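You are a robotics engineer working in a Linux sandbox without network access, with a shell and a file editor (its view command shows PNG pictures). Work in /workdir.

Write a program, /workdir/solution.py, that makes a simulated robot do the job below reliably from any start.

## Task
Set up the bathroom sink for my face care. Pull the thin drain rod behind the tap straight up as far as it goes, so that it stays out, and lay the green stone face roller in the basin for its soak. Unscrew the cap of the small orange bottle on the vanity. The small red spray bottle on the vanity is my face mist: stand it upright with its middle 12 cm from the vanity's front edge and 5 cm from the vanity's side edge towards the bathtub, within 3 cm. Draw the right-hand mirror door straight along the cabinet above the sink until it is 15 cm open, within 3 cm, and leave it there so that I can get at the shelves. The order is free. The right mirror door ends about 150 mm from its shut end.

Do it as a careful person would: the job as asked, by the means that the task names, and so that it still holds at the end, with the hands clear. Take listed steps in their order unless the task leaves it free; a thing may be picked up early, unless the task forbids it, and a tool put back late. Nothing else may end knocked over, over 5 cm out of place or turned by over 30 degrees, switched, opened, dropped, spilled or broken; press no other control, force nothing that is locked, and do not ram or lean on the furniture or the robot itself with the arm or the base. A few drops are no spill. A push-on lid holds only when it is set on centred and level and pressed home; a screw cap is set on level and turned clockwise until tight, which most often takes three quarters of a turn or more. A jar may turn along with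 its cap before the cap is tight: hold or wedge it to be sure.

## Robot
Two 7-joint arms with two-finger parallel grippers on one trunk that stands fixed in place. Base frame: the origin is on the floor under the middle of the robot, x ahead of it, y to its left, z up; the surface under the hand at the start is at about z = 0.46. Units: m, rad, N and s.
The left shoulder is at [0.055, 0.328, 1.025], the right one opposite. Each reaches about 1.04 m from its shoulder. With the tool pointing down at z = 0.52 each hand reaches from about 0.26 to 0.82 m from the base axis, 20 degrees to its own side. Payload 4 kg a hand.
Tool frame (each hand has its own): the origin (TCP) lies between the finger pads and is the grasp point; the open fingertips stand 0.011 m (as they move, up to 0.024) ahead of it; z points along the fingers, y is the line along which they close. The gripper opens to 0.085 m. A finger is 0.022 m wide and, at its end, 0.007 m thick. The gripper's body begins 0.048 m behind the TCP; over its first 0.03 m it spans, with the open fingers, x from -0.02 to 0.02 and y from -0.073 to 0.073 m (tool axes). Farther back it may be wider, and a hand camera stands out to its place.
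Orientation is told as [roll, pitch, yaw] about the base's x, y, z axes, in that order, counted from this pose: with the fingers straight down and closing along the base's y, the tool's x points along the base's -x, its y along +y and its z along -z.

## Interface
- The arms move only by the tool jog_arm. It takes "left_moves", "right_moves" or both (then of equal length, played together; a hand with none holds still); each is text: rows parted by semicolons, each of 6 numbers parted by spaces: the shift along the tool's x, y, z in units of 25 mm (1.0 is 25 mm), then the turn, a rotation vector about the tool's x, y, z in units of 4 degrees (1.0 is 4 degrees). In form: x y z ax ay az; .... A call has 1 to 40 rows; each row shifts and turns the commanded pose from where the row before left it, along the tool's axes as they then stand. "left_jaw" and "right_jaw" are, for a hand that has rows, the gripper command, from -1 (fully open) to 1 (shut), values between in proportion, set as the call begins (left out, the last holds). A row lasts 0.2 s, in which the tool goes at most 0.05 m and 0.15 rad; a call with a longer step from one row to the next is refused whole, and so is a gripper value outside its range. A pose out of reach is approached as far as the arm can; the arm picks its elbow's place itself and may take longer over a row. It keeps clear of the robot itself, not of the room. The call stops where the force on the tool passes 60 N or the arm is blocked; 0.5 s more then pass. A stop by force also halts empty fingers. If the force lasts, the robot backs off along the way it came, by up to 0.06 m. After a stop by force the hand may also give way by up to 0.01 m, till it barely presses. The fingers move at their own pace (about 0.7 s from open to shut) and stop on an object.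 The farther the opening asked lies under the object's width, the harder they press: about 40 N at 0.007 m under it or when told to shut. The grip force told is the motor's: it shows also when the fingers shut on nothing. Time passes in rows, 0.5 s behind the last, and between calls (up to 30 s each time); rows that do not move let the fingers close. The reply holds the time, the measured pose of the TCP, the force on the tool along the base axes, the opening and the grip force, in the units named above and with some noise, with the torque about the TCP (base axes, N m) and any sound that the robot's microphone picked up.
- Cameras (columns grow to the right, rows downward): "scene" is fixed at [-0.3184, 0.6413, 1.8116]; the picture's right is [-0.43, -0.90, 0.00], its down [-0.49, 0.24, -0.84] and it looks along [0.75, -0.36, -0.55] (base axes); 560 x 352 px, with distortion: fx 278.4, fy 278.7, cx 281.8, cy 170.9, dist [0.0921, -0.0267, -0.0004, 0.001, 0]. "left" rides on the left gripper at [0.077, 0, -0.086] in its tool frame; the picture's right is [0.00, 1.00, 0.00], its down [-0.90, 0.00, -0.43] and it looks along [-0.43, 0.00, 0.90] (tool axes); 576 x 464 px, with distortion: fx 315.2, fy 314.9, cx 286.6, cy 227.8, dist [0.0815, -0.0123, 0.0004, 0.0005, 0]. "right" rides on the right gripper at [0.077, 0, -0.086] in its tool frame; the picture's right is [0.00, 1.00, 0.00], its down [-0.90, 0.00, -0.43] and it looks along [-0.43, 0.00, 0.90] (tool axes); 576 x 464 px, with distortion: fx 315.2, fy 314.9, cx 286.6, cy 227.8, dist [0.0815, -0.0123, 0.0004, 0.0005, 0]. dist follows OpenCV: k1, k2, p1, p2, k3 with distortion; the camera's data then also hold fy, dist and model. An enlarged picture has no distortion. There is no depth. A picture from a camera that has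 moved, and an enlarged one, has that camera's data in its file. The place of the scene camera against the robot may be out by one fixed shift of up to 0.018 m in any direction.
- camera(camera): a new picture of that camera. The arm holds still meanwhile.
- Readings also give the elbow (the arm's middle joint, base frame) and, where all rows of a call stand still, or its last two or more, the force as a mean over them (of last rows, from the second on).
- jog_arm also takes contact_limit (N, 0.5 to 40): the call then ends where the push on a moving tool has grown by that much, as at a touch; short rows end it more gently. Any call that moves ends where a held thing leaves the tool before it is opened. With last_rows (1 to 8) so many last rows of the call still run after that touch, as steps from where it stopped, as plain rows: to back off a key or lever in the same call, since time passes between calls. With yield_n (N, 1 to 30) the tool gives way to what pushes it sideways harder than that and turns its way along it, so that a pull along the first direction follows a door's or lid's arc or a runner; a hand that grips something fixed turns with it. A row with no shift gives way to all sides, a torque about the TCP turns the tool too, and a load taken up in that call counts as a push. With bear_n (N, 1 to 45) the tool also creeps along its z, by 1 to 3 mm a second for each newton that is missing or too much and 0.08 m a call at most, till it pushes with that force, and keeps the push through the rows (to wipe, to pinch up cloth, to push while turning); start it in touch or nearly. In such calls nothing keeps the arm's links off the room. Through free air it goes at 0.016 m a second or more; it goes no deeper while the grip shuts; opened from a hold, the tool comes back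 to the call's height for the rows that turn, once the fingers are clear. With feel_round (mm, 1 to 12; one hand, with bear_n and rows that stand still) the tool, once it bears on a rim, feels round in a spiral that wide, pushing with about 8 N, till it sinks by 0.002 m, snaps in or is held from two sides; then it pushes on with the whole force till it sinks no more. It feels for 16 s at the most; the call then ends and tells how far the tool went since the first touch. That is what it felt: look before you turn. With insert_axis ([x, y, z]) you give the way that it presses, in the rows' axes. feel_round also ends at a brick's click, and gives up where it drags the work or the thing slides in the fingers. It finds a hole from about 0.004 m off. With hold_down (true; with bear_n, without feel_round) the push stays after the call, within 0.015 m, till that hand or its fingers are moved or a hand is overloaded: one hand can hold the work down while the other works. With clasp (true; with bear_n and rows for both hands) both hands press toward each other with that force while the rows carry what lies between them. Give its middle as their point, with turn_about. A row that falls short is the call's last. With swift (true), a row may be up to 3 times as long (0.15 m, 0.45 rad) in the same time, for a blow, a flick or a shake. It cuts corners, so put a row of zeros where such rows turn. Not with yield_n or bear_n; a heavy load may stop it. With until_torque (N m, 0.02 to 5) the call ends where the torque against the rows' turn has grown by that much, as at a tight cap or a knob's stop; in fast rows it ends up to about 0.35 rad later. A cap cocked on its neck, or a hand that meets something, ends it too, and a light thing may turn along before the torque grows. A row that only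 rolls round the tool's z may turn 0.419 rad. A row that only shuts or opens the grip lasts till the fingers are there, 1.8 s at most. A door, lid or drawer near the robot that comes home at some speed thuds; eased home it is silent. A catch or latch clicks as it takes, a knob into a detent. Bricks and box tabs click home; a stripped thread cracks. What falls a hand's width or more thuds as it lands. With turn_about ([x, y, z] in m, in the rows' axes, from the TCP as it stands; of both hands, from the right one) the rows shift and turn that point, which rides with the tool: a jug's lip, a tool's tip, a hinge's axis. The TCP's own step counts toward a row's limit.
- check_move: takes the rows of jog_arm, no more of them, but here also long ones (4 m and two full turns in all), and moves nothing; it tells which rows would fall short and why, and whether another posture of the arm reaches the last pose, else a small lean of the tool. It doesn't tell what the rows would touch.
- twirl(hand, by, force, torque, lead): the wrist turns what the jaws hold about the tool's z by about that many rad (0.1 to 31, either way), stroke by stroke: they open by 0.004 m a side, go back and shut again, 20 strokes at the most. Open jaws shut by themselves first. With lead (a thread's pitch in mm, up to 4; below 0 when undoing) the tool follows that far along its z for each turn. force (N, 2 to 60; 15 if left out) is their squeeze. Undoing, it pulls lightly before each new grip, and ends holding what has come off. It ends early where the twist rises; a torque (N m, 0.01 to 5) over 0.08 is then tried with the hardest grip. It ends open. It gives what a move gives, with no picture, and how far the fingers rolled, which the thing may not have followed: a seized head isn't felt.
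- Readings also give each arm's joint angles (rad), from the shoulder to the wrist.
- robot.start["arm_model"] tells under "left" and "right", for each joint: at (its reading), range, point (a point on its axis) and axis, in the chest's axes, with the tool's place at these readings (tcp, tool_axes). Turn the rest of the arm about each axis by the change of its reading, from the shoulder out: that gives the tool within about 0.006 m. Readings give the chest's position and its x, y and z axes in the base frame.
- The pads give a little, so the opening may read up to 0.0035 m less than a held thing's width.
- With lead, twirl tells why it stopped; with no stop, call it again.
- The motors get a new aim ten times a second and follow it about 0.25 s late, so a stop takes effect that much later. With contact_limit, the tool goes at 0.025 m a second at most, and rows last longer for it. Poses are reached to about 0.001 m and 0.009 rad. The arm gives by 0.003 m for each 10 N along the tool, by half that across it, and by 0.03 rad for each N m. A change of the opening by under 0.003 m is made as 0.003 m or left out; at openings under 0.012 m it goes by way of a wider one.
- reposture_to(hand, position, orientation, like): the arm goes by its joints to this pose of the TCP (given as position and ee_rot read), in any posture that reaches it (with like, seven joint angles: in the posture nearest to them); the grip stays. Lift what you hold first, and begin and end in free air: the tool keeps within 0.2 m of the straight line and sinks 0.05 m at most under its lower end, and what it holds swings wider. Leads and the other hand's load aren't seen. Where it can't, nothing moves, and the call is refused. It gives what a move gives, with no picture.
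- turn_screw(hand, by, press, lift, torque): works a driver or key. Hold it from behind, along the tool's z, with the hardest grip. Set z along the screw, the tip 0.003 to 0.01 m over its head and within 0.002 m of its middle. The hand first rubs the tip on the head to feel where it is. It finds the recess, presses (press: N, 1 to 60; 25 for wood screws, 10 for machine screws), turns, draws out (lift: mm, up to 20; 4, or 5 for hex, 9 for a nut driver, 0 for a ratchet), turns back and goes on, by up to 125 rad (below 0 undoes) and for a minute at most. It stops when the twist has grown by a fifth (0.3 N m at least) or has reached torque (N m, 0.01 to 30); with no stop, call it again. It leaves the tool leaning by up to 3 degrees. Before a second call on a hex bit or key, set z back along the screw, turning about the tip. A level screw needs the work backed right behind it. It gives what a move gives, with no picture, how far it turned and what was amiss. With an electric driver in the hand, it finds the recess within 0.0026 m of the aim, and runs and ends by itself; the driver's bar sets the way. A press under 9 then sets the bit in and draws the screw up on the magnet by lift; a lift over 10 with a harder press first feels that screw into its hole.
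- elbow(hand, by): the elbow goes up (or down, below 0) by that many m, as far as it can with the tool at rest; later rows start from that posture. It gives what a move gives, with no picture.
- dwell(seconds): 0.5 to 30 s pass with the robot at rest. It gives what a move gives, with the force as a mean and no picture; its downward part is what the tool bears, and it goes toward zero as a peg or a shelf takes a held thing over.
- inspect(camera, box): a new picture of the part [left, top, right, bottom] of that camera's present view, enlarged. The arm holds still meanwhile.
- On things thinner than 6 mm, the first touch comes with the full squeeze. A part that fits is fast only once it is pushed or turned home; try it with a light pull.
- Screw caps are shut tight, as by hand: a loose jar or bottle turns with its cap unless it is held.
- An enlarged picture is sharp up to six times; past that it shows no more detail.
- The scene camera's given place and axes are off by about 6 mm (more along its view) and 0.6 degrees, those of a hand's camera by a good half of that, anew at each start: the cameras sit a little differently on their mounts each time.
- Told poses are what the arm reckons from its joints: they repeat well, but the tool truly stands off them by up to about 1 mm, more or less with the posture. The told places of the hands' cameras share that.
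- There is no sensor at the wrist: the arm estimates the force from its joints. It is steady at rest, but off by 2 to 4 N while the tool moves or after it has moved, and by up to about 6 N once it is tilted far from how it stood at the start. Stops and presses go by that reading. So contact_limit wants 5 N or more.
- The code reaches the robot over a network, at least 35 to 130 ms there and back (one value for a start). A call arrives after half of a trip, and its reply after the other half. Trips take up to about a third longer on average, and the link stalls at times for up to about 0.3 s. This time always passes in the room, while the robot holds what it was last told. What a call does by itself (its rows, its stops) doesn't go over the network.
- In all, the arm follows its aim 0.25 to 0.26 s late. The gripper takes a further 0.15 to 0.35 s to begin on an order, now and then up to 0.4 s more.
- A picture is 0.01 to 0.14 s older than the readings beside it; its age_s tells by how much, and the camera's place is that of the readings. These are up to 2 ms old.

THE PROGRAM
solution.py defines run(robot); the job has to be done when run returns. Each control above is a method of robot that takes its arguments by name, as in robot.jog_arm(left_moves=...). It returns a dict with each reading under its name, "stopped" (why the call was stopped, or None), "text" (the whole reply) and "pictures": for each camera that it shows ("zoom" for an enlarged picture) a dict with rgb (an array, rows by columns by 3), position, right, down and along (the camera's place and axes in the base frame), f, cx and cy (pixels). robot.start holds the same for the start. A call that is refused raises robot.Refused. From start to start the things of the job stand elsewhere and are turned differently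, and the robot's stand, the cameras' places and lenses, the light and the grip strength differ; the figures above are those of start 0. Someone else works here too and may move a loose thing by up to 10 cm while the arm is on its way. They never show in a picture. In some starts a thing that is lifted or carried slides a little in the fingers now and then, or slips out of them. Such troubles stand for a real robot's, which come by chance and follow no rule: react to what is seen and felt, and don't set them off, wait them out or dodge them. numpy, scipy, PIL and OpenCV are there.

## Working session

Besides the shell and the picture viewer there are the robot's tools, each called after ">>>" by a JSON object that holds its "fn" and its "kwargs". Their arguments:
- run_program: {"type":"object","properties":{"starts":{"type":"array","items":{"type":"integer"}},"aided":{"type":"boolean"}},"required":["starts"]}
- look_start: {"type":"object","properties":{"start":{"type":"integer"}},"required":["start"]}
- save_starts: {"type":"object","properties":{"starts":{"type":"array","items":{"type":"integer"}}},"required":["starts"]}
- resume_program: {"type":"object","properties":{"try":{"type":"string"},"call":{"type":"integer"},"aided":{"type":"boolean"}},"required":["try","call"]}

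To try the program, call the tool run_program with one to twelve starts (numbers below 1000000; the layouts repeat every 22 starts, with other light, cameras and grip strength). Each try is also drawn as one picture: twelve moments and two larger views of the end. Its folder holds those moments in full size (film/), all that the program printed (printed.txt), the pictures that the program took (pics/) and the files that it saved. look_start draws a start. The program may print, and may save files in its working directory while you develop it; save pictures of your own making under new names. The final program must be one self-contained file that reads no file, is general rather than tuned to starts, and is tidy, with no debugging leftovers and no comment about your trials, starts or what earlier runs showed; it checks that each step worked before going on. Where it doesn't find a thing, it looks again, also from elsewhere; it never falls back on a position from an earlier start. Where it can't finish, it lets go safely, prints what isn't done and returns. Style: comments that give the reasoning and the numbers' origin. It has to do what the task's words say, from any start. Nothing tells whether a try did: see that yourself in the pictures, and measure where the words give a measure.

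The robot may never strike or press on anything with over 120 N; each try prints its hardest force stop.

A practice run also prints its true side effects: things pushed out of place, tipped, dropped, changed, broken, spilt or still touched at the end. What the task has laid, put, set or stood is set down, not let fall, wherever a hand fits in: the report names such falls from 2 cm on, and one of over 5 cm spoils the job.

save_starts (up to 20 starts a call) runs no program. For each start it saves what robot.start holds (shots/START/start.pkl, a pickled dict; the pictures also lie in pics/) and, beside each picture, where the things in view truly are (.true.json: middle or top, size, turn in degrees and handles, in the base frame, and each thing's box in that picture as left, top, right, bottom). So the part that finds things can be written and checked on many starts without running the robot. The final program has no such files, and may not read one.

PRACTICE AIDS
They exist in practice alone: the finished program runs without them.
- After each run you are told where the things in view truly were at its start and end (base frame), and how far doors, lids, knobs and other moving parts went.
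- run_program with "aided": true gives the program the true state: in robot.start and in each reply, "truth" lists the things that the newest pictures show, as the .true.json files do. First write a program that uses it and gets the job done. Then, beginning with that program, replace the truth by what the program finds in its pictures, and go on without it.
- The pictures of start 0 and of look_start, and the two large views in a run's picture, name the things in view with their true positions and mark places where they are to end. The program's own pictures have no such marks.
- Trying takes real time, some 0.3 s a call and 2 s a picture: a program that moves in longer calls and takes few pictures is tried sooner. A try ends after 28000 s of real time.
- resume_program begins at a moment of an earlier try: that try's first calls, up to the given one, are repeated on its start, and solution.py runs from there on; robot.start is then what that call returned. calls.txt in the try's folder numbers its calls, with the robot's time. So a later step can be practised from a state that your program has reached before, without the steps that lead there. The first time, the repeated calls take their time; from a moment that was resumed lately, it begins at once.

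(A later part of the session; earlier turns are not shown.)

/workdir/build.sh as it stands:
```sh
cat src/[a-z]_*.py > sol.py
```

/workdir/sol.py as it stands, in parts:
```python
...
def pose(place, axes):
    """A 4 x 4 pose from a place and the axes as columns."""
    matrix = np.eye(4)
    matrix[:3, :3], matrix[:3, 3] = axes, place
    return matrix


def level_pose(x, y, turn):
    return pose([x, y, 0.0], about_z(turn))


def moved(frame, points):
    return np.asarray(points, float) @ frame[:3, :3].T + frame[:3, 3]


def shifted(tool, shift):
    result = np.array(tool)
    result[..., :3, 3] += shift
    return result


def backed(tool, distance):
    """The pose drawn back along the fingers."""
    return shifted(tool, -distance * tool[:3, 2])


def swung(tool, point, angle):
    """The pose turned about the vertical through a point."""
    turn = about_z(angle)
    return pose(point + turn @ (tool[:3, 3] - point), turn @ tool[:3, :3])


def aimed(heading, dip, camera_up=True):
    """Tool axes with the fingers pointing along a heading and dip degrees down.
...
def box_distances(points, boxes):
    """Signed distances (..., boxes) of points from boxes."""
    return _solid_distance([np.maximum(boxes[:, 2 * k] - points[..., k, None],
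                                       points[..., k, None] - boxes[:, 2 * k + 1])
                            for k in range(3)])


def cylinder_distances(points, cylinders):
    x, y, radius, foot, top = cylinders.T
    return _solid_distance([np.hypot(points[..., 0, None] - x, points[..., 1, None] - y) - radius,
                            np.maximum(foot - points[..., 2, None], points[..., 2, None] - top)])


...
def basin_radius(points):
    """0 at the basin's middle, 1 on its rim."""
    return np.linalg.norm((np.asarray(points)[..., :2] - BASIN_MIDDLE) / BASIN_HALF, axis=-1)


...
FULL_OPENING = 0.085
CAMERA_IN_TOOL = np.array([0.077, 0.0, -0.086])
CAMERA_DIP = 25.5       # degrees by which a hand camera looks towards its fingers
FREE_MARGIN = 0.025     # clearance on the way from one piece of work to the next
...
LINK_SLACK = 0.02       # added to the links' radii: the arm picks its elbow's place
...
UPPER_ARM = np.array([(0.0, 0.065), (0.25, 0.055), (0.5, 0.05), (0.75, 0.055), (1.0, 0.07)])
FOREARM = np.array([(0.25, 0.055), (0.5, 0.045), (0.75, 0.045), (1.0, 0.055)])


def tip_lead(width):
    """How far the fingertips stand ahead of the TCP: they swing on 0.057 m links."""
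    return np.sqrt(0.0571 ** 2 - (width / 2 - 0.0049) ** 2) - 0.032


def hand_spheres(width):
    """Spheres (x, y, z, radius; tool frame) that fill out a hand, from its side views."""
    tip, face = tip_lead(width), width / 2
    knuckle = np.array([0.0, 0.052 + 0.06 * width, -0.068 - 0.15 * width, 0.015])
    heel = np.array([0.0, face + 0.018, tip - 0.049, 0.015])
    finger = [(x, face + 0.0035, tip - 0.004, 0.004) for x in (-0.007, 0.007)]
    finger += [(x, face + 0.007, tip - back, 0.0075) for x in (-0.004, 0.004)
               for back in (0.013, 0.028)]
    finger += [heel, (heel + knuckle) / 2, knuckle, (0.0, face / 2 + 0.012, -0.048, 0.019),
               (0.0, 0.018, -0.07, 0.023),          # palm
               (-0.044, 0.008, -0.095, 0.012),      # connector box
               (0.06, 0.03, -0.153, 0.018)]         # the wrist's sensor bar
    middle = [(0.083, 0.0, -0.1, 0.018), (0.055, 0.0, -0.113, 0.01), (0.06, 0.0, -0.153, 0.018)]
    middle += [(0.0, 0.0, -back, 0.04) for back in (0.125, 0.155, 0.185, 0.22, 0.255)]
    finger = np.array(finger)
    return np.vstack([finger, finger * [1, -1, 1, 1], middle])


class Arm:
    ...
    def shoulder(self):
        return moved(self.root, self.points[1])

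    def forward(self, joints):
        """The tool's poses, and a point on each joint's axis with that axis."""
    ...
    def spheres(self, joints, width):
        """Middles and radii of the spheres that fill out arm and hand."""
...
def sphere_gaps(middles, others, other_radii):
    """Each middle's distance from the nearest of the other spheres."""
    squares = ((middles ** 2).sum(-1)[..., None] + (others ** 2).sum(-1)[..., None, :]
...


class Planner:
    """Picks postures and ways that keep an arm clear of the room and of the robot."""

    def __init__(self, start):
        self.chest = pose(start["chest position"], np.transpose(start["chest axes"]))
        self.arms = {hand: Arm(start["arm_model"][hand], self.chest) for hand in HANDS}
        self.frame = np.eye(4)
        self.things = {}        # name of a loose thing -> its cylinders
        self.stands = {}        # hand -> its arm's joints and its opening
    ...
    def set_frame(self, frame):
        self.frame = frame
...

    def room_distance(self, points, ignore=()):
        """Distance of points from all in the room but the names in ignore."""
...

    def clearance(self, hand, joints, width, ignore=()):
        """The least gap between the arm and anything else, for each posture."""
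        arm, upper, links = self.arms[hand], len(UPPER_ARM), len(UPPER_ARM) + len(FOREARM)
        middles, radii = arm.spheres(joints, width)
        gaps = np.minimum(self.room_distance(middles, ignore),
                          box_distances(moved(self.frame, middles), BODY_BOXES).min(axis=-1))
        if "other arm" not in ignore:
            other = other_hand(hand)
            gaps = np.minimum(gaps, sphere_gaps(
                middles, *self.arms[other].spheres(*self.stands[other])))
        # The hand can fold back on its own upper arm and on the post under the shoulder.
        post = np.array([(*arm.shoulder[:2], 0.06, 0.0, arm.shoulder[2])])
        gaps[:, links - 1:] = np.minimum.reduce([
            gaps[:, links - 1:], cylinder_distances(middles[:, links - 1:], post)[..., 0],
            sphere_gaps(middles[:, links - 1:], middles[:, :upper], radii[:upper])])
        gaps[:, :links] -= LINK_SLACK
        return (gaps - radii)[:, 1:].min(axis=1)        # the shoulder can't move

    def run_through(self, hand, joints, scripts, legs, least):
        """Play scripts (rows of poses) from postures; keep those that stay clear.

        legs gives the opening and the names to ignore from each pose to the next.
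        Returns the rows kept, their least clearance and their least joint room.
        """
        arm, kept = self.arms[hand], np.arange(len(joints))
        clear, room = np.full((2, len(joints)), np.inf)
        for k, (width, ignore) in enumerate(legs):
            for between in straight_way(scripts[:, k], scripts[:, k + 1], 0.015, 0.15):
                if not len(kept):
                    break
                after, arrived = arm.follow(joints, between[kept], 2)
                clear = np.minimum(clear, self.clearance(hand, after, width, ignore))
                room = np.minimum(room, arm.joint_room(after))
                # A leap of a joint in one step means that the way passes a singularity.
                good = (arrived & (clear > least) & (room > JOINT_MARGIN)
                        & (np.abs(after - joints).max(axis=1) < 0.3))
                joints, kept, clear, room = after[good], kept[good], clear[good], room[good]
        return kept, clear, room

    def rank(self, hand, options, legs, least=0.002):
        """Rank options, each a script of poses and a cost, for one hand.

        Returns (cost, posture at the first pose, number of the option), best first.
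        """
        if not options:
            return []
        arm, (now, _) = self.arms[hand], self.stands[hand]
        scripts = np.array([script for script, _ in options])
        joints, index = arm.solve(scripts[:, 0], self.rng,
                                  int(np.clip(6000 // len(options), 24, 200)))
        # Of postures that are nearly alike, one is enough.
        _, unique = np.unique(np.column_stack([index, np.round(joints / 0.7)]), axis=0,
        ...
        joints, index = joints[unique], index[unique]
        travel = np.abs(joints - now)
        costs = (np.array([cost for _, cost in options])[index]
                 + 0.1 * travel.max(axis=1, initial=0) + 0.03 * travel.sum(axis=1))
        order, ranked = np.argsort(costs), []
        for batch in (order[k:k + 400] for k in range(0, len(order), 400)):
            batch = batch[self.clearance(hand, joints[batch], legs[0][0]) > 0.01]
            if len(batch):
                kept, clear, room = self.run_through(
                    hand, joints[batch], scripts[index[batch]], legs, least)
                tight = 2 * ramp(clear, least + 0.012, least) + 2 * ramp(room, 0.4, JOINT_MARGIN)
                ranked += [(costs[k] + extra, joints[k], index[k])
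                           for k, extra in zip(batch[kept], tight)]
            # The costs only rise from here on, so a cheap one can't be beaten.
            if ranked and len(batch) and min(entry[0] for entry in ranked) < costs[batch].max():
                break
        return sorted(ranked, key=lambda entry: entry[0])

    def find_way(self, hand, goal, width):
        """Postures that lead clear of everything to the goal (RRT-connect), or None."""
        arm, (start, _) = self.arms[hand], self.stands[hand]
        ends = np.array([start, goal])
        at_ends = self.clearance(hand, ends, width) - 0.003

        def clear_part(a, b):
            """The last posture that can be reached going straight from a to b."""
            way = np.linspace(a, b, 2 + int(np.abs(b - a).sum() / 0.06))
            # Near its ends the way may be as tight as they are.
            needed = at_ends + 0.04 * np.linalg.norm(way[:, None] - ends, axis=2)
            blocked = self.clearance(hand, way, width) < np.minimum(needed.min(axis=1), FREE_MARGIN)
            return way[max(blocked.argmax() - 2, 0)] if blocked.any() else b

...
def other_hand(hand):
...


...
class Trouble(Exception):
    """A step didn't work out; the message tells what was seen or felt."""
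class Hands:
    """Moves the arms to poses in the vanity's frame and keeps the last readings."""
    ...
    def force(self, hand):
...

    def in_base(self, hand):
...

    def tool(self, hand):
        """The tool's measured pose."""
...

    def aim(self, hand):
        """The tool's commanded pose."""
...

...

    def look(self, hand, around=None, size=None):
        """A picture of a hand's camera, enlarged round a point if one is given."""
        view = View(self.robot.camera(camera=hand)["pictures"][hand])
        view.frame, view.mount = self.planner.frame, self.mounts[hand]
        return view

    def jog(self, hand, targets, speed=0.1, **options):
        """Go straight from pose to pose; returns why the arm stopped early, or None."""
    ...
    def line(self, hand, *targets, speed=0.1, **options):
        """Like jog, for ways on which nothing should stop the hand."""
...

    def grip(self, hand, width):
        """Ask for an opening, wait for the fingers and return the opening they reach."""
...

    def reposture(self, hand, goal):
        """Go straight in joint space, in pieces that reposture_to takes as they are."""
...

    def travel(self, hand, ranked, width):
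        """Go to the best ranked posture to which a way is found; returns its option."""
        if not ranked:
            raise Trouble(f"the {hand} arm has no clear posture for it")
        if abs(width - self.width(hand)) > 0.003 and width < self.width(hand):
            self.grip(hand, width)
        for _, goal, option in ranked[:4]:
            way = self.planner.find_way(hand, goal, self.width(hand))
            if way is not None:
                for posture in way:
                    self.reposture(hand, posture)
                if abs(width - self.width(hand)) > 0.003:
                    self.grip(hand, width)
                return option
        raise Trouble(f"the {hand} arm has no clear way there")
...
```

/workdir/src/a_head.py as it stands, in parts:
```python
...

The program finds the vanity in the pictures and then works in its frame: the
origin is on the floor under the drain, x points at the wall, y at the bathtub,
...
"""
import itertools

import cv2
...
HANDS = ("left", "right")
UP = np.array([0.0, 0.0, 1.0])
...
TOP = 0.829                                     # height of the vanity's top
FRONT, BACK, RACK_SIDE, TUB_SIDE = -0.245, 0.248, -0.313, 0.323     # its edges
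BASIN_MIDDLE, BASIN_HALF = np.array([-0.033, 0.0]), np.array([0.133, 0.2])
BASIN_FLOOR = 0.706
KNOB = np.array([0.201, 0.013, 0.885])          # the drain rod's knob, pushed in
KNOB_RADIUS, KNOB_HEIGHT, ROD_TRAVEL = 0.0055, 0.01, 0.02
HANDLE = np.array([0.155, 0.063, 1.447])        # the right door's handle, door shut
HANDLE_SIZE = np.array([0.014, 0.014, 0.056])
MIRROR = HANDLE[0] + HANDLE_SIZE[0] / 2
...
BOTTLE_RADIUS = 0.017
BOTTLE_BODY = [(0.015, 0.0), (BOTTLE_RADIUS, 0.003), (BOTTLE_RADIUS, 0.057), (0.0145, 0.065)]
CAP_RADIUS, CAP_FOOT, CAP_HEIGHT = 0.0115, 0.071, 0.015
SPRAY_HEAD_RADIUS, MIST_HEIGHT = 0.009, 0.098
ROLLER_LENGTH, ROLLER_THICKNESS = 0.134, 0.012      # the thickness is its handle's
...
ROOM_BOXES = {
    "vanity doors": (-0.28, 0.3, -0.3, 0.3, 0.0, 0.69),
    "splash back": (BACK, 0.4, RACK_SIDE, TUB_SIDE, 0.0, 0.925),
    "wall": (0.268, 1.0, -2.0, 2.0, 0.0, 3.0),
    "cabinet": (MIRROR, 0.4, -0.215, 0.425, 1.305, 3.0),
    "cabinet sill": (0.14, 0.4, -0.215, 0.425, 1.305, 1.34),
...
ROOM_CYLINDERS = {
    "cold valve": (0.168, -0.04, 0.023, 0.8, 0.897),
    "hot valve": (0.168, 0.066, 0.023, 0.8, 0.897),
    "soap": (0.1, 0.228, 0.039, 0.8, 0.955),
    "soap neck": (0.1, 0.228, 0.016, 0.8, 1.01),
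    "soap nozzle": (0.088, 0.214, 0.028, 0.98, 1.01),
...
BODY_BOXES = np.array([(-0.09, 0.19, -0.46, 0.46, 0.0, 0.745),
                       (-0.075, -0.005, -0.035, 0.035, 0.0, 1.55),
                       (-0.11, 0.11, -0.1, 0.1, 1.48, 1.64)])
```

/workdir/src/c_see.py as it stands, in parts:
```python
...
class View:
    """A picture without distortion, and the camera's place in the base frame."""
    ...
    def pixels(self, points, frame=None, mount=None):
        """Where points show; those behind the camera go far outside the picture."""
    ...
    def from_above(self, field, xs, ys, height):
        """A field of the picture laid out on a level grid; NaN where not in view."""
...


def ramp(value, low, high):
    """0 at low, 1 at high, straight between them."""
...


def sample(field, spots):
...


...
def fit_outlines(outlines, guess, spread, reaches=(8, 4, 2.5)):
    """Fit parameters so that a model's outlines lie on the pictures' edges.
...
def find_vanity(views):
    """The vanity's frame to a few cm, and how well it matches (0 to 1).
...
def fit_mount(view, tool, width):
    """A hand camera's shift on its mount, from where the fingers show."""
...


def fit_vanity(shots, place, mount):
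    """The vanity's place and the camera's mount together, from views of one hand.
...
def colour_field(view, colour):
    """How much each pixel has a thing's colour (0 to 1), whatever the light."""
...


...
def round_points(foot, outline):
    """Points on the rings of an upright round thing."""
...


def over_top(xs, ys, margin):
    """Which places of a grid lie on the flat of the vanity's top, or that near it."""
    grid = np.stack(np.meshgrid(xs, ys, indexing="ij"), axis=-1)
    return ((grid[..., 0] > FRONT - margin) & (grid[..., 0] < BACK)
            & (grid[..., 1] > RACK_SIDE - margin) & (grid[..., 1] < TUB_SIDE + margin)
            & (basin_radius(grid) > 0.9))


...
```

```bash
cd /workdir; python3 - <<'E'
s=open('src/c_see.py').read()
a=s.index('def over_top'); 
s=s[:a]+'''def top_grid(cell):
    """A grid over the vanity's top: its x values, y values and points."""
    xs = np.arange(FRONT - 0.03, BACK, cell)
    ys = np.arange(RACK_SIDE - 0.03, TUB_SIDE + 0.03, cell)
    return xs, ys, np.stack(np.meshgrid(xs, ys, [TOP], indexing="ij"), axis=-1)[:, :, 0]


def edge_room(points):
    """How far points lie inside the top's front and side edges."""
    x, y = np.asarray(points)[..., 0], np.asarray(points)[..., 1]
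    return np.minimum.reduce([x - FRONT, y - RACK_SIDE, TUB_SIDE - y])


def unoccupied(points):
    """Which points of the top are free of the fixtures and of the standing clutter."""
    above = points + 0.01 * UP
    return ((box_distances(above, np.array(list(ROOM_BOXES.values()))).min(axis=-1) > 0.005)
            & (cylinder_distances(above, np.array(list(ROOM_CYLINDERS.values()))).min(axis=-1) > 0.005))


def find_bottle(views, colour):
    """The foot of the small upright bottle of that colour, or None.

    Every place on the top is tried: the colour has to show all up the bottle's
    axis and not beside it, and a white head above it counts in its favour.
    """
    _, _, grid = top_grid(0.003)
    grid = grid[(edge_room(grid) > -0.005) & (basin_radius(grid) > 0.9) & unoccupied(grid)]
    scores = []
    for view in views:
        across = np.cross(grid - moved(np.linalg.inv(view.frame), view.place), UP)
        across /= np.maximum(np.linalg.norm(across, axis=-1, keepdims=True), 1e-6)

        def mean(field, sideways, heights):
            return np.mean([sample(field, view.pixels(grid + side * across + height * UP))
                            for side in sideways for height in heights], axis=0)

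        field = colour_field(view, colour)
        body = mean(field, (-0.012, 0.0, 0.012), (0.0, 0.015, 0.03, 0.045))
        beside = mean(field, (-0.024, 0.024), (0.01, 0.04))
        white = ramp(view.rgb.min(axis=2) / (view.rgb.max(axis=2) + 1e-3), 0.6, 0.8)
        head = mean(white * ramp(view.grey, 0.25, 0.4), (-0.004, 0.004), (0.08, 0.086))
        scores.append(np.nan_to_num((body - beside) * (0.7 + 0.3 * head)))
    best = (0.7 * np.max(scores, axis=0) + 0.3 * np.mean(scores, axis=0)).argmax()
    views = [view for view, score in zip(views, scores) if score[best] > 0.35]
    if DEBUG: print('   bottle score', colour, [round(score[best], 2) for score in scores])
    if not views:
        return None
    # Blur shifts an edge of the colour field, but not one of a plain sum of channels.
    weights = np.float32({"orange": (1, 0, -2), "red": (1, -2, 0)}[colour])
    fields = [view.rgb @ weights for view in views]
    place, share = fit_outlines(
        lambda p: [(field, view.pixels(round_points(np.r_[p, TOP], BOTTLE_BODY)), None)
                   for view, field in zip(views, fields)], grid[best, :2], (0.005, 0.005))
    if DEBUG: print('   bottle share', round(share, 2), grid[best, :2] - place)
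    return np.r_[place, TOP] if share > 0.25 else None


def find_roller(views, height=TOP):
    """The roller's middle and its direction towards the head, or None.

    It shows as a green bar with a gap, the brass yoke, behind its wider end.
    height is that of the surface on which it is thought to lie.
    """
    cell = 0.0015
    xs, ys, grid = top_grid(cell)
    allowed = (edge_room(grid) > -0.03) & unoccupied(grid)
    found = []
    for view in views:
        field = colour_field(view, "green") * ramp(view.rgb[..., 1], 0.2, 0.3)
        green = allowed & (view.from_above(field, xs, ys, height + 0.007) > 0.5)
        green = cv2.morphologyEx(green.astype(np.uint8), cv2.MORPH_OPEN, np.ones((3, 3), np.uint8))
        count, labels = cv2.connectedComponents(cv2.dilate(green, np.ones((21, 21), np.uint8)))
        for label in range(1, count):
            points = grid[(labels == label) & (green > 0)][:, :2]
            if len(points) * cell ** 2 < 0.0006:     # half of what the stone covers
                continue
            middle = points.mean(axis=0)
            axes = np.linalg.svd(points - middle, full_matrices=False)[2]
            along, across = ((points - middle) @ axes.T).T
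            low, high = along.min(), along.max()
            head_ahead = np.ptp(across[along > high - 0.02]) > np.ptp(across[along < low + 0.02])
            misfit = abs(high - low - ROLLER_LENGTH)
            if DEBUG: print('   roller', round(high - low, 3), round(np.ptp(across), 3), len(points) * cell ** 2)
            if misfit < 0.02 and np.ptp(across) < 0.045:
                found.append((misfit, np.r_[middle + (low + high) / 2 * axes[0], height],
                              np.r_[axes[0] if head_ahead else -axes[0], 0.0]))
    return min(found, key=lambda entry: entry[0])[1:] if found else None
'''
open('src/c_see.py','w').write(s)

s=open('src/d_plan.py').read()
s=s.replace('''    finger += [heel, (heel + knuckle) / 2, knuckle, (0.0, face / 2 + 0.012, -0.048, 0.019),
               (0.0, 0.018, -0.07, 0.023),          # palm
               (-0.044, 0.008, -0.095, 0.012),      # connector box
               (0.06, 0.03, -0.153, 0.018)]         # the wrist's sensor bar
    middle = [(0.083, 0.0, -0.1, 0.018), (0.055, 0.0, -0.113, 0.01), (0.06, 0.0, -0.153, 0.018)]
    middle += [(0.0, 0.0, -back, 0.04) for back in (0.125, 0.155, 0.185, 0.22, 0.255)]
    finger = np.array(finger)
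    return np.vstack([finger, finger * [1, -1, 1, 1], middle])
''','''    finger += [(x, 0.7 * face + 0.011, tip - 0.062, 0.009) for x in (-0.012, 0.012)]
    finger += [heel, (heel + knuckle) / 2, knuckle,
               (0.0, 0.018, -0.071, 0.023),         # palm
               (-0.044, 0.008, -0.095, 0.012),      # connector box
               (0.06, 0.03, -0.153, 0.018)]         # the wrist's sensor bar
    middle = [(0.0, 0.0, -0.069, 0.022), (0.06, 0.0, -0.153, 0.018),
              (0.083, 0.0, -0.1, 0.018), (0.055, 0.0, -0.113, 0.01)]        # camera, its stalk
    middle += [(0.0, 0.0, -back, 0.04) for back in (0.125, 0.155, 0.185, 0.22, 0.255)]
    pairs = np.array(finger)[:, None] * [(1, 1, 1, 1), (1, -1, 1, 1)]
    return np.vstack([pairs.reshape(-1, 4), middle])
''')
s=s.replace('''(0.75, 0.045), (1.0, 0.055)])
''','''(0.75, 0.045), (1.0, 0.055)])
LINKS = len(UPPER_ARM) + len(FOREARM)
PADS = slice(LINKS, LINKS + 12)     # the hand's first spheres are its finger pads
SAFE_HEIGHT = TOP + 0.13            # above the small things, wherever they stand
''')
a=s.index('    def clearance');b=s.index('    def run_through')
s=s[:a]+'''    def clearance(self, hand, joints, width, touch=(), ignore=()):
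        """The least gap between the arm and anything else, for each posture.

        The finger pads may come near what touch names; what ignore names is left out.
        """
        arm, upper, wrist = self.arms[hand], slice(len(UPPER_ARM)), slice(LINKS - 1, None)
        middles, radii = arm.spheres(joints, width)
        gaps = self.room_distance(middles, ignore)
        if touch:
            gaps[:, PADS] = self.room_distance(middles[:, PADS], ignore + touch)
        other = other_hand(hand)
        gaps = np.minimum.reduce([
            gaps, box_distances(moved(self.frame, middles), BODY_BOXES).min(axis=-1),
            sphere_gaps(middles, *self.arms[other].spheres(*self.stands[other]))])
        # The hand can fold back on its own upper arm and on the post under the shoulder.
        post = np.array([(*arm.shoulder[:2], 0.06, 0.0, arm.shoulder[2])])
        gaps[:, wrist] = np.minimum.reduce([
            gaps[:, wrist], cylinder_distances(middles[:, wrist], post)[..., 0],
            sphere_gaps(middles[:, wrist], middles[:, upper], radii[upper])])
        gaps[:, :LINKS] -= LINK_SLACK
        return (gaps - radii)[:, 1:].min(axis=1)        # the shoulder can't move

'''+s[b:]
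s=s.replace('''        legs gives the opening and the names to ignore from each pose to the next.
        Returns the rows kept, their least clearance and their least joint room.''','''        legs gives clearance()'s opening, touch and ignore from each pose to the next.
        Returns the rows kept, their least clearance, least joint room and last postures.''')
s=s.replace('for k, (width, ignore) in enumerate(legs):','for k, leg in enumerate(legs):').replace('self.clearance(hand, after, width, ignore))','self.clearance(hand, after, *leg))')
s=s.replace('return kept, clear, room','return kept, clear, room, joints').replace('kept, clear, room = self.run_through(','kept, clear, room, last = self.run_through(')
s=s.replace('''                ranked += [(costs[k] + extra, joints[k], index[k])
                           for k, extra in zip(batch[kept], tight)]''','''                ranked += [Choice(costs[k] + extra, hand, joints[k], end, scripts[index[k]], index[k])
                           for k, extra, end in zip(batch[kept], tight, last)]''')
s=s.replace('min(entry[0] for entry in ranked)','min(choice.cost for choice in ranked)').replace('sorted(ranked, key=lambda entry: entry[0])','sorted(ranked, key=lambda choice: choice.cost)')
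s=s.replace('''        Returns (cost, posture at the first pose, number of the option), best first.
''','''        Returns the choices that stay clear, the cheapest first.  Joint travel, tight
        gaps and joints near their ends add to the cost.
''')
s=s.replace('''class Planner:''','''# A way to do a piece of work: the postures at the script's first and last pose.
Choice = namedtuple("Choice", "cost hand first last script option")


class Planner:''')
s=s.replace('''        at_ends = self.clearance(hand, ends, width) - 0.003
''','''
        def margins(joints):
            """The clearance, and how far the TCP is from the loose things' layer."""
            layer = np.array([(FRONT, BACK, RACK_SIDE, TUB_SIDE, 0.0, SAFE_HEIGHT)])
            return np.column_stack([self.clearance(hand, joints, width),
                                    box_distances(arm.forward(joints)[0][:, :3, 3], layer)])

        at_ends = margins(ends) - [0.003, 0.01]
''')
s=s.replace('''            needed = at_ends + 0.04 * np.linalg.norm(way[:, None] - ends, axis=2)
            blocked = self.clearance(hand, way, width) < np.minimum(needed.min(axis=1), FREE_MARGIN)
''','''            needed = at_ends + np.linalg.norm(way[:, None] - ends, axis=2)[..., None] * [0.04, 0.08]
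            blocked = (margins(way) < np.minimum(needed.min(axis=1), FREE_MARGIN)).any(axis=1)
''')
open('src/d_plan.py','w').write(s)
s=open('src/a_head.py').read().replace('import itertools\n','from collections import namedtuple\nfrom itertools import product\n');open('src/a_head.py','w').write(s)

s=open('src/e_move.py').read()
a=s.index('    def travel')
s=s[:a]+'''    def travel(self, choices, width):
        """Go to the first pose of the best choice to which a way is found, and return it."""
        for choice in sorted(choices, key=lambda choice: choice.cost)[:5]:
            hand = choice.hand
            way = self.planner.find_way(hand, choice.first, max(width, self.width(hand)))
            if way is not None:
                for posture in way:
                    self.reposture(hand, posture)
                if abs(width - self.width(hand)) > 0.003:
                    self.grip(hand, width)
                return choice
        raise Trouble("no clear way leads there" if choices else "no clear posture reaches it")

    def settle(self, hand, target, speed=0.05):
        """Go to a pose, and once more if the joints' play has left the tool beside it."""
        self.line(hand, target, speed=speed)
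        miss = target[:3, 3] - self.tool(hand)[:3, 3]
        if np.linalg.norm(miss) > 0.001:
            self.line(hand, shifted(target, 0.7 * miss))

    def lower(self, hand, target):
        """Go down slowly until something bears the hand; returns whether it did.

        The stop takes effect 0.25 s late, which at 0.01 m/s adds some 8 N.
        """
        return self.jog(hand, [target], speed=0.01, contact_limit=5) is not None
'''
s=s.replace('''    def look(self, hand, around=None, size=None):
        """A picture of a hand's camera, enlarged round a point if one is given."""''','''    def look(self, hand):
        """A new picture of a hand's camera.""" '''.rstrip())
open('src/e_move.py','w').write(s)
E
cat > src/f_job.py <<'E'


# --------------------------------------------------------------- the job ----

MIST_GOAL = np.array([FRONT + 0.12, TUB_SIDE - 0.05, TOP])
DOOR_GOAL = 0.15
BOTTLE_COLOURS = {"mist": "red", "gel": "orange"}
BOTTLE_OPENING = 0.054      # 0.01 to spare on each side of a bottle
CARRY_HEIGHT = 0.008        # from so low a bottle that slips out stays standing


def heading_of(direction):
    return np.degrees(np.arctan2(direction[1], direction[0]))


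def degrees_apart(a, b):
    return abs((a - b + 180) % 360 - 180)


def bottle_grasp(foot, heading, dip, camera_up=True):
    """A grasp on a bottle's straight part, just above its middle of mass.

    The steeper the hand, the more it holds with its fingertips, so that the
    palm stays off the bottle's head.
    """
    axes, steep = aimed(heading, dip, camera_up), np.sin(np.radians(dip))
    return backed(pose(foot + (0.034 + 0.012 * steep) * UP, axes), 0.008 + 0.005 * steep)


class Job:
    def __init__(self, robot):
        self.robot = robot
        self.hands = Hands(robot)
        self.planner = self.hands.planner
        self.near = None        # the hand whose shoulder is nearer to the basin
        self.feet = {}          # bottle -> where it stands
        self.roller = None      # its middle and its direction
        self.calibrated = set()

    # --- looking ---

    def view_from_above(self, hand, spot, height, headings=range(-180, 180, 15)):
        """Take a picture straight down on a spot; returns it with the picture's heading."""
        options = []
        for heading in headings:
            axes = aimed(heading, 90 - CAMERA_DIP)
            options.append((2 * [pose(spot + height * UP - axes @ CAMERA_IN_TOOL, axes)], 0.0))
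        choices = self.planner.rank(hand, options, [(FULL_OPENING,)], least=FREE_MARGIN)
        choice = self.hands.travel(choices, FULL_OPENING)
        return self.hands.look(hand), headings[choice.option]

    def locate_vanity(self):
        """Find the vanity roughly in the first pictures, then exactly from above."""
        hands = self.hands
        place, match = find_vanity([View(p) for p in self.robot.start["pictures"].values()])
        if match < 0.35:
            raise Trouble("the vanity doesn't show in the pictures")
        self.planner.set_frame(level_pose(*place))
        hand = self.near = min(HANDS, key=lambda h: np.hypot(*self.planner.arms[h].shoulder[:2]))
        view, first = self.view_from_above(hand, np.array([-0.08, 0.0, TOP]), 0.5)
        shots = [(view, hands.in_base(hand), hands.width(hand))]
        # From this height both fingers show before the bright top.
        view, _ = self.view_from_above(hand, np.array([-0.04, 0.0, TOP]), 0.38, [
            heading for heading in range(-180, 180, 15) if degrees_apart(heading, first) >= 75])
        shots.append((view, hands.in_base(hand), hands.width(hand)))
        mount, _ = fit_mount(*shots[-1])
        place, mount, share = fit_vanity(shots, place, mount)
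        if DEBUG: print('vanity', place, 'mount', mount, 'share', share, 'match', match)
        if share < 0.4:
            raise Trouble("the vanity's edges don't show where they should")
        self.planner.set_frame(level_pose(*place))
        hands.mounts[hand] = mount
        self.calibrated.add(hand)
        for view, _, _ in shots:
            view.frame, view.mount = self.planner.frame, mount
        self.update([view for view, _, _ in shots])

    def update(self, views):
        """Note where the pictures show the loose things."""
        for name, colour in BOTTLE_COLOURS.items():
            foot = find_bottle(views, colour)
            if foot is not None:
                self.put_bottle(name, foot)
        self.put_roller(find_roller(views) or self.roller)

    def put_bottle(self, name, foot):
        self.feet[name] = foot
        radius, height = ((SPRAY_HEAD_RADIUS, MIST_HEIGHT) if name == "mist"
                          else (CAP_RADIUS, CAP_FOOT + CAP_HEIGHT))
        self.planner.things[name] = [(*foot[:2], BOTTLE_RADIUS, TOP, TOP + 0.068),
                                     (*foot[:2], radius, TOP, TOP + height)]

    def put_roller(self, roller):
        self.roller = roller
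        if roller is not None:
            middle, along = roller
            self.planner.things["roller"] = [
                (*(middle + step * along)[:2], 0.018, middle[2], middle[2] + 0.018)
                for step in np.linspace(-0.055, 0.055, 5)]

    def close_look(self, hand):
        """A picture by a hand near its work; the first one also calibrates its camera."""
        view = self.hands.look(hand)
        if hand not in self.calibrated:
            mount, share = fit_mount(view, self.hands.in_base(hand), self.hands.width(hand))
            if DEBUG: print('mount', hand, mount, share)
            if share > 0.6:
                view.mount = self.hands.mounts[hand] = mount
                self.calibrated.add(hand)
        return view

    def overview(self):
        """Look over the whole top again."""
        view, _ = self.view_from_above(self.near, np.array([-0.06, 0.0, TOP]), 0.48)
        self.update([view])
        return view

    # --- the drain rod ---

    def pull_rod(self):
        hands, opening = self.hands, 0.026
        options = []
        # The camera stays on the room's side, where it sees the knob before the splash back.
        for heading, dip in product(range(-40, 41, 10), (55, 62, 70, 78)):
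            grasp = backed(pose(KNOB, aimed(heading, dip, camera_up=False)), 0.014)
            options.append(([backed(grasp, 0.045), grasp, shifted(grasp, 0.1 * UP)],
                            abs(heading) / 100 + abs(dip - 70) / 40))
        choice = hands.travel(self.planner.rank(self.near, options, 2 * [(opening,)]), opening)
        hand, (above, grasp, clear) = choice.hand, choice.script
        view = self.close_look(hand)
        hands.settle(hand, grasp)
        view = self.close_look(hand)
        width = hands.grip(hand, 0.0)
        start, pull = hands.tool(hand)[2, 3], hands.force(hand)
        print('rod grip', width, pull)
        for k in range(16):
            hands.jog(hand, [shifted(hands.aim(hand), 0.003 * UP)], speed=0.015)
            print('  ', round(hands.tool(hand)[2, 3] - start, 4), hands.force(hand) - pull, hands.width(hand))
            if (pull - hands.force(hand))[2] > 30:
                break
        hands.line(hand, hands.tool(hand))
        hands.grip(hand, opening)
        hands.line(hand, shifted(above, ROD_TRAVEL * UP))
        view = self.close_look(hand)
        hands.line(hand, shifted(above, 0.07 * UP))

    # --- the mirror door ---

    def open_door(self):
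        hands, opening = self.hands, 0.04
        way = np.array([0.0, DOOR_GOAL, 0.0])
        options = []
        for heading, dip, camera_up in product((0,), (-20, -10, 0, 10), (True, False)):
            axes = aimed(heading, dip, camera_up)
            # The pads' foremost corner stays 0.003 off the glass.
            lead = tip_lead(HANDLE_SIZE[1]) * axes[:, 2] + 0.011 * abs(axes[0, 0]) * np.eye(3)[0]
            grasp = pose(np.r_[MIRROR - 0.003, HANDLE[1:]] - lead, axes)
            end = shifted(grasp, way)
            options.append(([backed(grasp, 0.06), grasp, end, backed(end, 0.06)], abs(dip) / 40))
        legs = 3 * [(opening, ("cabinet", "handle"))]
        choice = hands.travel(self.planner.rank(self.near, options, legs), opening)
        hand, (before, grasp, end, after) = choice.hand, choice.script
        view = self.close_look(hand)
        hands.settle(hand, grasp)
        width = hands.grip(hand, 0.0)
        print('door grip', width, hands.force(hand))
        for k in range(1, 4):
            hands.jog(hand, [shifted(grasp, way * k / 3)], speed=0.04)
            print('  ', hands.tool(hand)[:3, 3] - grasp[:3, 3], hands.force(hand), hands.width(hand))
        hands.grip(hand, opening)
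        hands.line(hand, after)
        view = self.close_look(hand)

    # --- the roller ---

    def lay_roller(self):
        hands, opening = self.hands, 0.04
        middle, along = self.roller
        balance = middle + 0.008 * along        # the stone head is the heavier end
        bed = np.array([-0.025, 0.0, BASIN_FLOOR])
        options = []
        for flip, dip, camera_up in product((0, 180), (90, 75, 60, 45), (True, False)):
            if dip == 90 and not camera_up:
                continue
            axes = aimed(heading_of(along) + flip, dip, camera_up)
            # The pads' lowest corner stays 0.0015 above the top.
            lead = tip_lead(ROLLER_THICKNESS) * axes[:, 2] - 0.011 * abs(axes[2, 0]) * UP
            grasp = pose(balance + 0.0015 * UP - lead + 0.004 * axes[:, 2] * [1, 1, 0], axes)
            for lie in (-90, 90):       # lengthwise in the oval basin
                turn = (lie - heading_of(along) + 180) % 360 - 180
                laid = shifted(swung(grasp, middle, np.radians(turn)), bed - middle)
                way = [shifted(laid, [-0.045, 0.0, TOP - BASIN_FLOOR + 0.012]),
                       shifted(laid, [-0.025, 0.0, 0.06]), shifted(laid, 0.025 * UP)]
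                options.append(([backed(grasp, 0.07), grasp, shifted(grasp, 0.012 * UP), *way,
                                 shifted(laid, 0.005 * UP)], (90 - dip) / 40 + abs(turn) / 120))
        legs = [(opening, ("roller", "vanity"))] + 5 * [(0.03, ("vanity",), ("roller",))]
        choice = hands.travel([choice for hand in HANDS
                               for choice in self.planner.rank(hand, options, legs)], opening)
        hand, (before, grasp, lifted, *way, laid) = choice.hand, choice.script
        seen = find_roller([self.close_look(hand)])
        print('roller', self.roller, seen)
        hands.settle(hand, grasp)
        seen = find_roller([self.close_look(hand)])
        print('roller', seen)
        print('roller grip', hands.grip(hand, 0.0), hands.force(hand))
        hands.line(hand, lifted, *way)
        print('touch', hands.lower(hand, shifted(laid, -0.015 * UP)), hands.tool(hand)[:3, 3] - laid[:3, 3], hands.force(hand), hands.width(hand))
        self.close_look(hand)
        hands.grip(hand, 0.03)
        hands.line(hand, *way[::-1], shifted(way[0], 0.08 * UP))
        self.planner.things.pop("roller")
        print('in basin', find_roller([self.close_look(hand)], BASIN_FLOOR))

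    # --- the bottles ---

    def carry_choices(self, name, foot, goal, swings):
        """Ways for either hand to take a bottle at foot and stand it at goal."""
        # A bend in the way keeps the bottle over the flat of the top.
        bend = (foot + goal) / 2
        bend[:2] = BASIN_MIDDLE + (bend[:2] - BASIN_MIDDLE) * max(1, 1.25 / basin_radius(bend))
        options = []
        for heading, dip, camera_up, swing in product(
                range(-120, 121, 15), (20, 35, 50, 65, 80), (True, False), swings):
            grasp = bottle_grasp(foot, heading, dip, camera_up)
            over_bend, stood = (
                shifted(swung(grasp, foot, np.radians(swing) * share), place - foot)
                for share, place in ((0.5, bend), (1.0, goal)))
            lifted = [shifted(tool, CARRY_HEIGHT * UP) for tool in (grasp, over_bend, stood)]
            options.append(([backed(grasp, 0.07), grasp, *lifted, stood, backed(stood, 0.07)],
                            abs(dip - 45) / 100 + abs(swing) / 60))
        legs = [(BOTTLE_OPENING,)] + 4 * [(2 * BOTTLE_RADIUS, (), (name,))]
        legs += [(BOTTLE_OPENING, (), (name,))]
        return [choice for hand in HANDS for choice in self.planner.rank(hand, options, legs)]

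    def carry_bottle(self, name, goal, swings=(0, -30, 30, -60, 60)):
        hands, foot = self.hands, self.feet[name]
        choice = hands.travel(self.carry_choices(name, foot, goal, swings), BOTTLE_OPENING)
        hand, (before, grasp, *way, stood, after) = choice.hand, choice.script
        seen = find_bottle([self.close_look(hand)], BOTTLE_COLOURS[name])
        print(name, foot, seen, grasp[:3, 2], grasp[:3, 0])
        hands.settle(hand, shifted(grasp, seen - foot))
        print(find_bottle([self.close_look(hand)], BOTTLE_COLOURS[name]))
        print('grip', hands.grip(hand, 0.0), hands.force(hand))
        hands.line(hand, *way)
        print('touch', hands.lower(hand, shifted(stood, -0.002 * UP)), hands.tool(hand)[:3, 3] - stood[:3, 3], hands.force(hand), hands.width(hand))
        hands.grip(hand, BOTTLE_OPENING)
        hands.line(hand, after)
        self.put_bottle(name, goal)
        print(find_bottle([self.close_look(hand)], BOTTLE_COLOURS[name]))
E
cat > dev_run.py <<'E'
DEBUG=True
np.set_printoptions(precision=4,suppress=True,linewidth=200)
def run(robot):
    J=Job(robot)
    t={x['name']:x for x in robot.start['truth']}
    F=level_pose(*t['bathroom sink']['top'][:2],np.radians(t['bathroom sink']['yaw']))
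    J.locate_vanity()
    D=np.linalg.inv(F)@J.planner.frame;print('FRAME ERR',D[:3,3],D[1,0])
    for n,k in[('mist','face mist bottle'),('gel','travel shower gel')]: print(n,J.feet.get(n),moved(np.linalg.inv(F),t[k]['centre']))
    print(J.roller,moved(np.linalg.inv(F),t['jade face roller']['centre']))
    J.pull_rod();J.lay_roller();J.carry_bottle('mist',MIST_GOAL);J.open_door()
E
sh build.sh; cat sol.py dev_run.py > solution.py
```

```text
(no output)
```

>>> {"fn": "run_program", "kwargs": {"starts": [0], "aided": true}}

```text
start 0: the program crashed; ended at 79 s after 58 calls; force stops 0; side effects: none; picture: runs/010_start0/film.png
truly, at the start (base frame, m): pop-up drain rod middle [0.746, 0.445, 0.879], slid to -0.0 (shut 0.0, open 0.02); jade face roller middle [0.375, 0.263, 0.838], turned 77.0 degrees; bathroom sink top [0.545, 0.432, 0.706], turned 0.0 degrees; right mirror door middle [0.707, 0.369, 1.505], slid to 0.0 (shut 0.0, open 0.27); travel shower gel middle [0.5, 0.155, 0.869], turned 23.0 degrees; face mist bottle middle [0.596, 0.715, 0.87], turned -70.0 degrees; vanity far corner top [0.42, 0.705, 0.829], turned 0.0 degrees; hair dryer switch middle [0.627, -0.343, 1.021], slid to 0.0 (shut 0.0, open 0.018); travel shower gel cap middle [0.5, 0.155, 0.907], turned 23.0 degrees; hand sanitizer bottle middle [0.649, -0.352, 1.283], turned -80.0 degrees; air freshener can middle [0.626, -0.268, 1.305], turned -89.0 degrees; hair dryer middle [0.638, -0.386, 1.005], turned -90.0 degrees; body lotion bottle middle [0.647, -0.441, 1.293], turned -80.0 degrees; mousse can middle [0.627, -0.201, 1.3], turned -101.0 degrees; foot balm tube middle [0.624, -0.539, 1.282], turned -77.0 degrees; hand sanitizer pump middle [0.642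, -0.354, 1.378], slid to -0.0 (shut 0.0, open 0.014)
truly, at the end (base frame, m): jade face roller middle [0.527, 0.429, 0.718], turned 90.0 degrees; bathroom sink top [0.545, 0.432, 0.706], turned 0.0 degrees; right mirror door middle [0.707, 0.369, 1.505], slid to 0.0 (shut 0.0, open 0.27); travel shower gel middle [0.5, 0.155, 0.869], turned 23.0 degrees; face mist bottle middle [0.596, 0.715, 0.87], turned -70.0 degrees; vanity far corner top [0.42, 0.705, 0.829], turned 0.0 degrees; hot sink handle middle [0.713, 0.506, 0.888], turned to 0.0 degrees (shut 0.0, open 70.0); sink stopper middle [0.563, 0.432, 0.705], slid to 0.006 (shut 0.0, open 0.006); hair dryer switch middle [0.627, -0.343, 1.021], slid to 0.0 (shut 0.0, open 0.018); travel shower gel cap middle [0.5, 0.155, 0.907], turned 23.0 degrees; hand soap pump middle [0.64, 0.653, 0.997], slid to -0.0 (shut 0.0, open 0.014); hand soap bottle middle [0.646, 0.66, 0.899], turned -40.0 degrees; hand sanitizer bottle middle [0.649, -0.352, 1.283], turned -80.0 degrees; air freshener can middle [0.626, -0.268, 1.305], turned -89.0 degrees; hair dryer middle [0.638, -0.386, 1.005], turned -90.0 degrees; body lotion bottle middle [0.647, -0.441, 1.293], turned -80.0 degrees
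truly, parts that move: pop-up drain rod slides from 0 (shut) to 20 (open) mm: -0 at the start, -0 to 20 on the way, 20 at the end; right mirror door slides from 0 (shut) to 270 (open) mm: 0 at the start, 0 to 0 on the way, 0 at the end; hair dryer switch slides from 0 (shut) to 18 (open) mm: 0 at the start, 0 to 0 on the way, 0 at the end; hand sanitizer pump slides from 0 (shut) to 14 (open) mm: -0 at the start, -0 to -0 on the way, -0 at the end; hand soap pump slides from 0 (shut) to 14 (open) mm: -0 at the start, -0 to -0 on the way, -0 at the end; beard wash pump slides from 0 (shut) to 14 (open) mm: -0 at the start, -0 to -0 on the way, -0 at the end; hot sink handle turns from 0 (shut) to 70 (open) degrees: 0 at the start, 0 to 0 on the way, 0 at the end; cold sink handle turns from 0 (shut) to 70 (open) degrees: 0 at the start, 0 to 0 on the way, 0 at the end
vanity [ 0.5519  0.4283 -0.001 ] mount [-0.0054  0.     -0.0003 -0.0063  0.0052  0.0011] share 0.62430426716141 match 0.7453423
   bottle score red [np.float32(0.32), np.float32(0.27)]
   bottle score orange [np.float32(1.0), np.float32(0.0)]
   bottle share 0.7 [ 0.0015 -0.002 ]
   roller 0.138 0.027 0.00376875
   roller 0.135 0.027 0.00140175
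   roller 0.035 0.029 0.00065025
FRAME ERR [ 0.0069 -0.0037  0.    ] -0.0010360370983128456
mist None [0.051 0.283 0.87 ]
gel [-0.0515 -0.275   0.829 ] [-0.045 -0.277  0.869]
(array([-0.1767, -0.167 ,  0.829 ]), array([0.2307, 0.973 , 0.    ])) [-0.17  -0.169  0.838]
rod grip 0.0115 [-0.2033  3.1998 -1.3   ]
   0.0019 [ 0.8992  0.8009 -1.4   ] 0.0115
   0.005 [ 0.9994  0.601  -1.5   ] 0.0115
   0.0076 [ 1.4981  1.8016 -1.2   ] 0.0115
   0.0102 [ 1.8983  1.602  -0.5   ] 0.0115
   0.0132 [0.4987 1.3005 0.    ] 0.0115
   0.0167 [0.3978 2.1004 0.1   ] 0.0115
   0.0199 [ 0.0968  3.1001 -0.2   ] 0.0115
   0.0201 [ 0.8969  3.0009 -4.3   ] 0.0115
   0.0201 [ 1.2971  2.8013 -6.5   ] 0.0115
   0.0202 [  2.5971   2.8027 -10.2   ] 0.0115
   0.0202 [  3.897   2.904 -14.   ] 0.0115
   0.0202 [  5.0971   2.8053 -17.4   ] 0.0115
   0.0202 [  6.1971   2.8064 -21.1   ] 0.0115
   0.0202 [  6.8973   2.6071 -24.6   ] 0.0115
   0.0202 [  7.397    2.9077 -24.9   ] 0.0115
   0.0203 [  8.2967   3.2086 -24.9   ] 0.0115
   roller 0.07 0.029 0.001683
   roller 0.134 0.028 0.00137925
roller (array([-0.1767, -0.167 ,  0.829 ]), array([0.2307, 0.973 , 0.    ])) (array([-0.1762, -0.1657,  0.829 ]), array([0.2341, 0.9722, 0.    ]))
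   roller 0.084 0.029 0.0008415
roller None
roller grip 0.012 [ 1.4002 -0.1985  2.9   ]
touch True [0.     0.0001 0.0007] [ 2.5007 -0.6974  1.3   ] 0.012
in basin None
Traceback (most recent call last):
  File "solution.py", line 1182, in run
    J.pull_rod();J.lay_roller();J.carry_bottle('mist',MIST_GOAL);J.open_door()
                                ~~~~~~~~~~~~~~^^^^^^^^^^^^^^^^^^
  File "solution.py", line 1157, in carry_bottle
    hands, foot = self.hands, self.feet[name]
                              ~~~~~~~~~^^^^^^
KeyError: 'mist'
```

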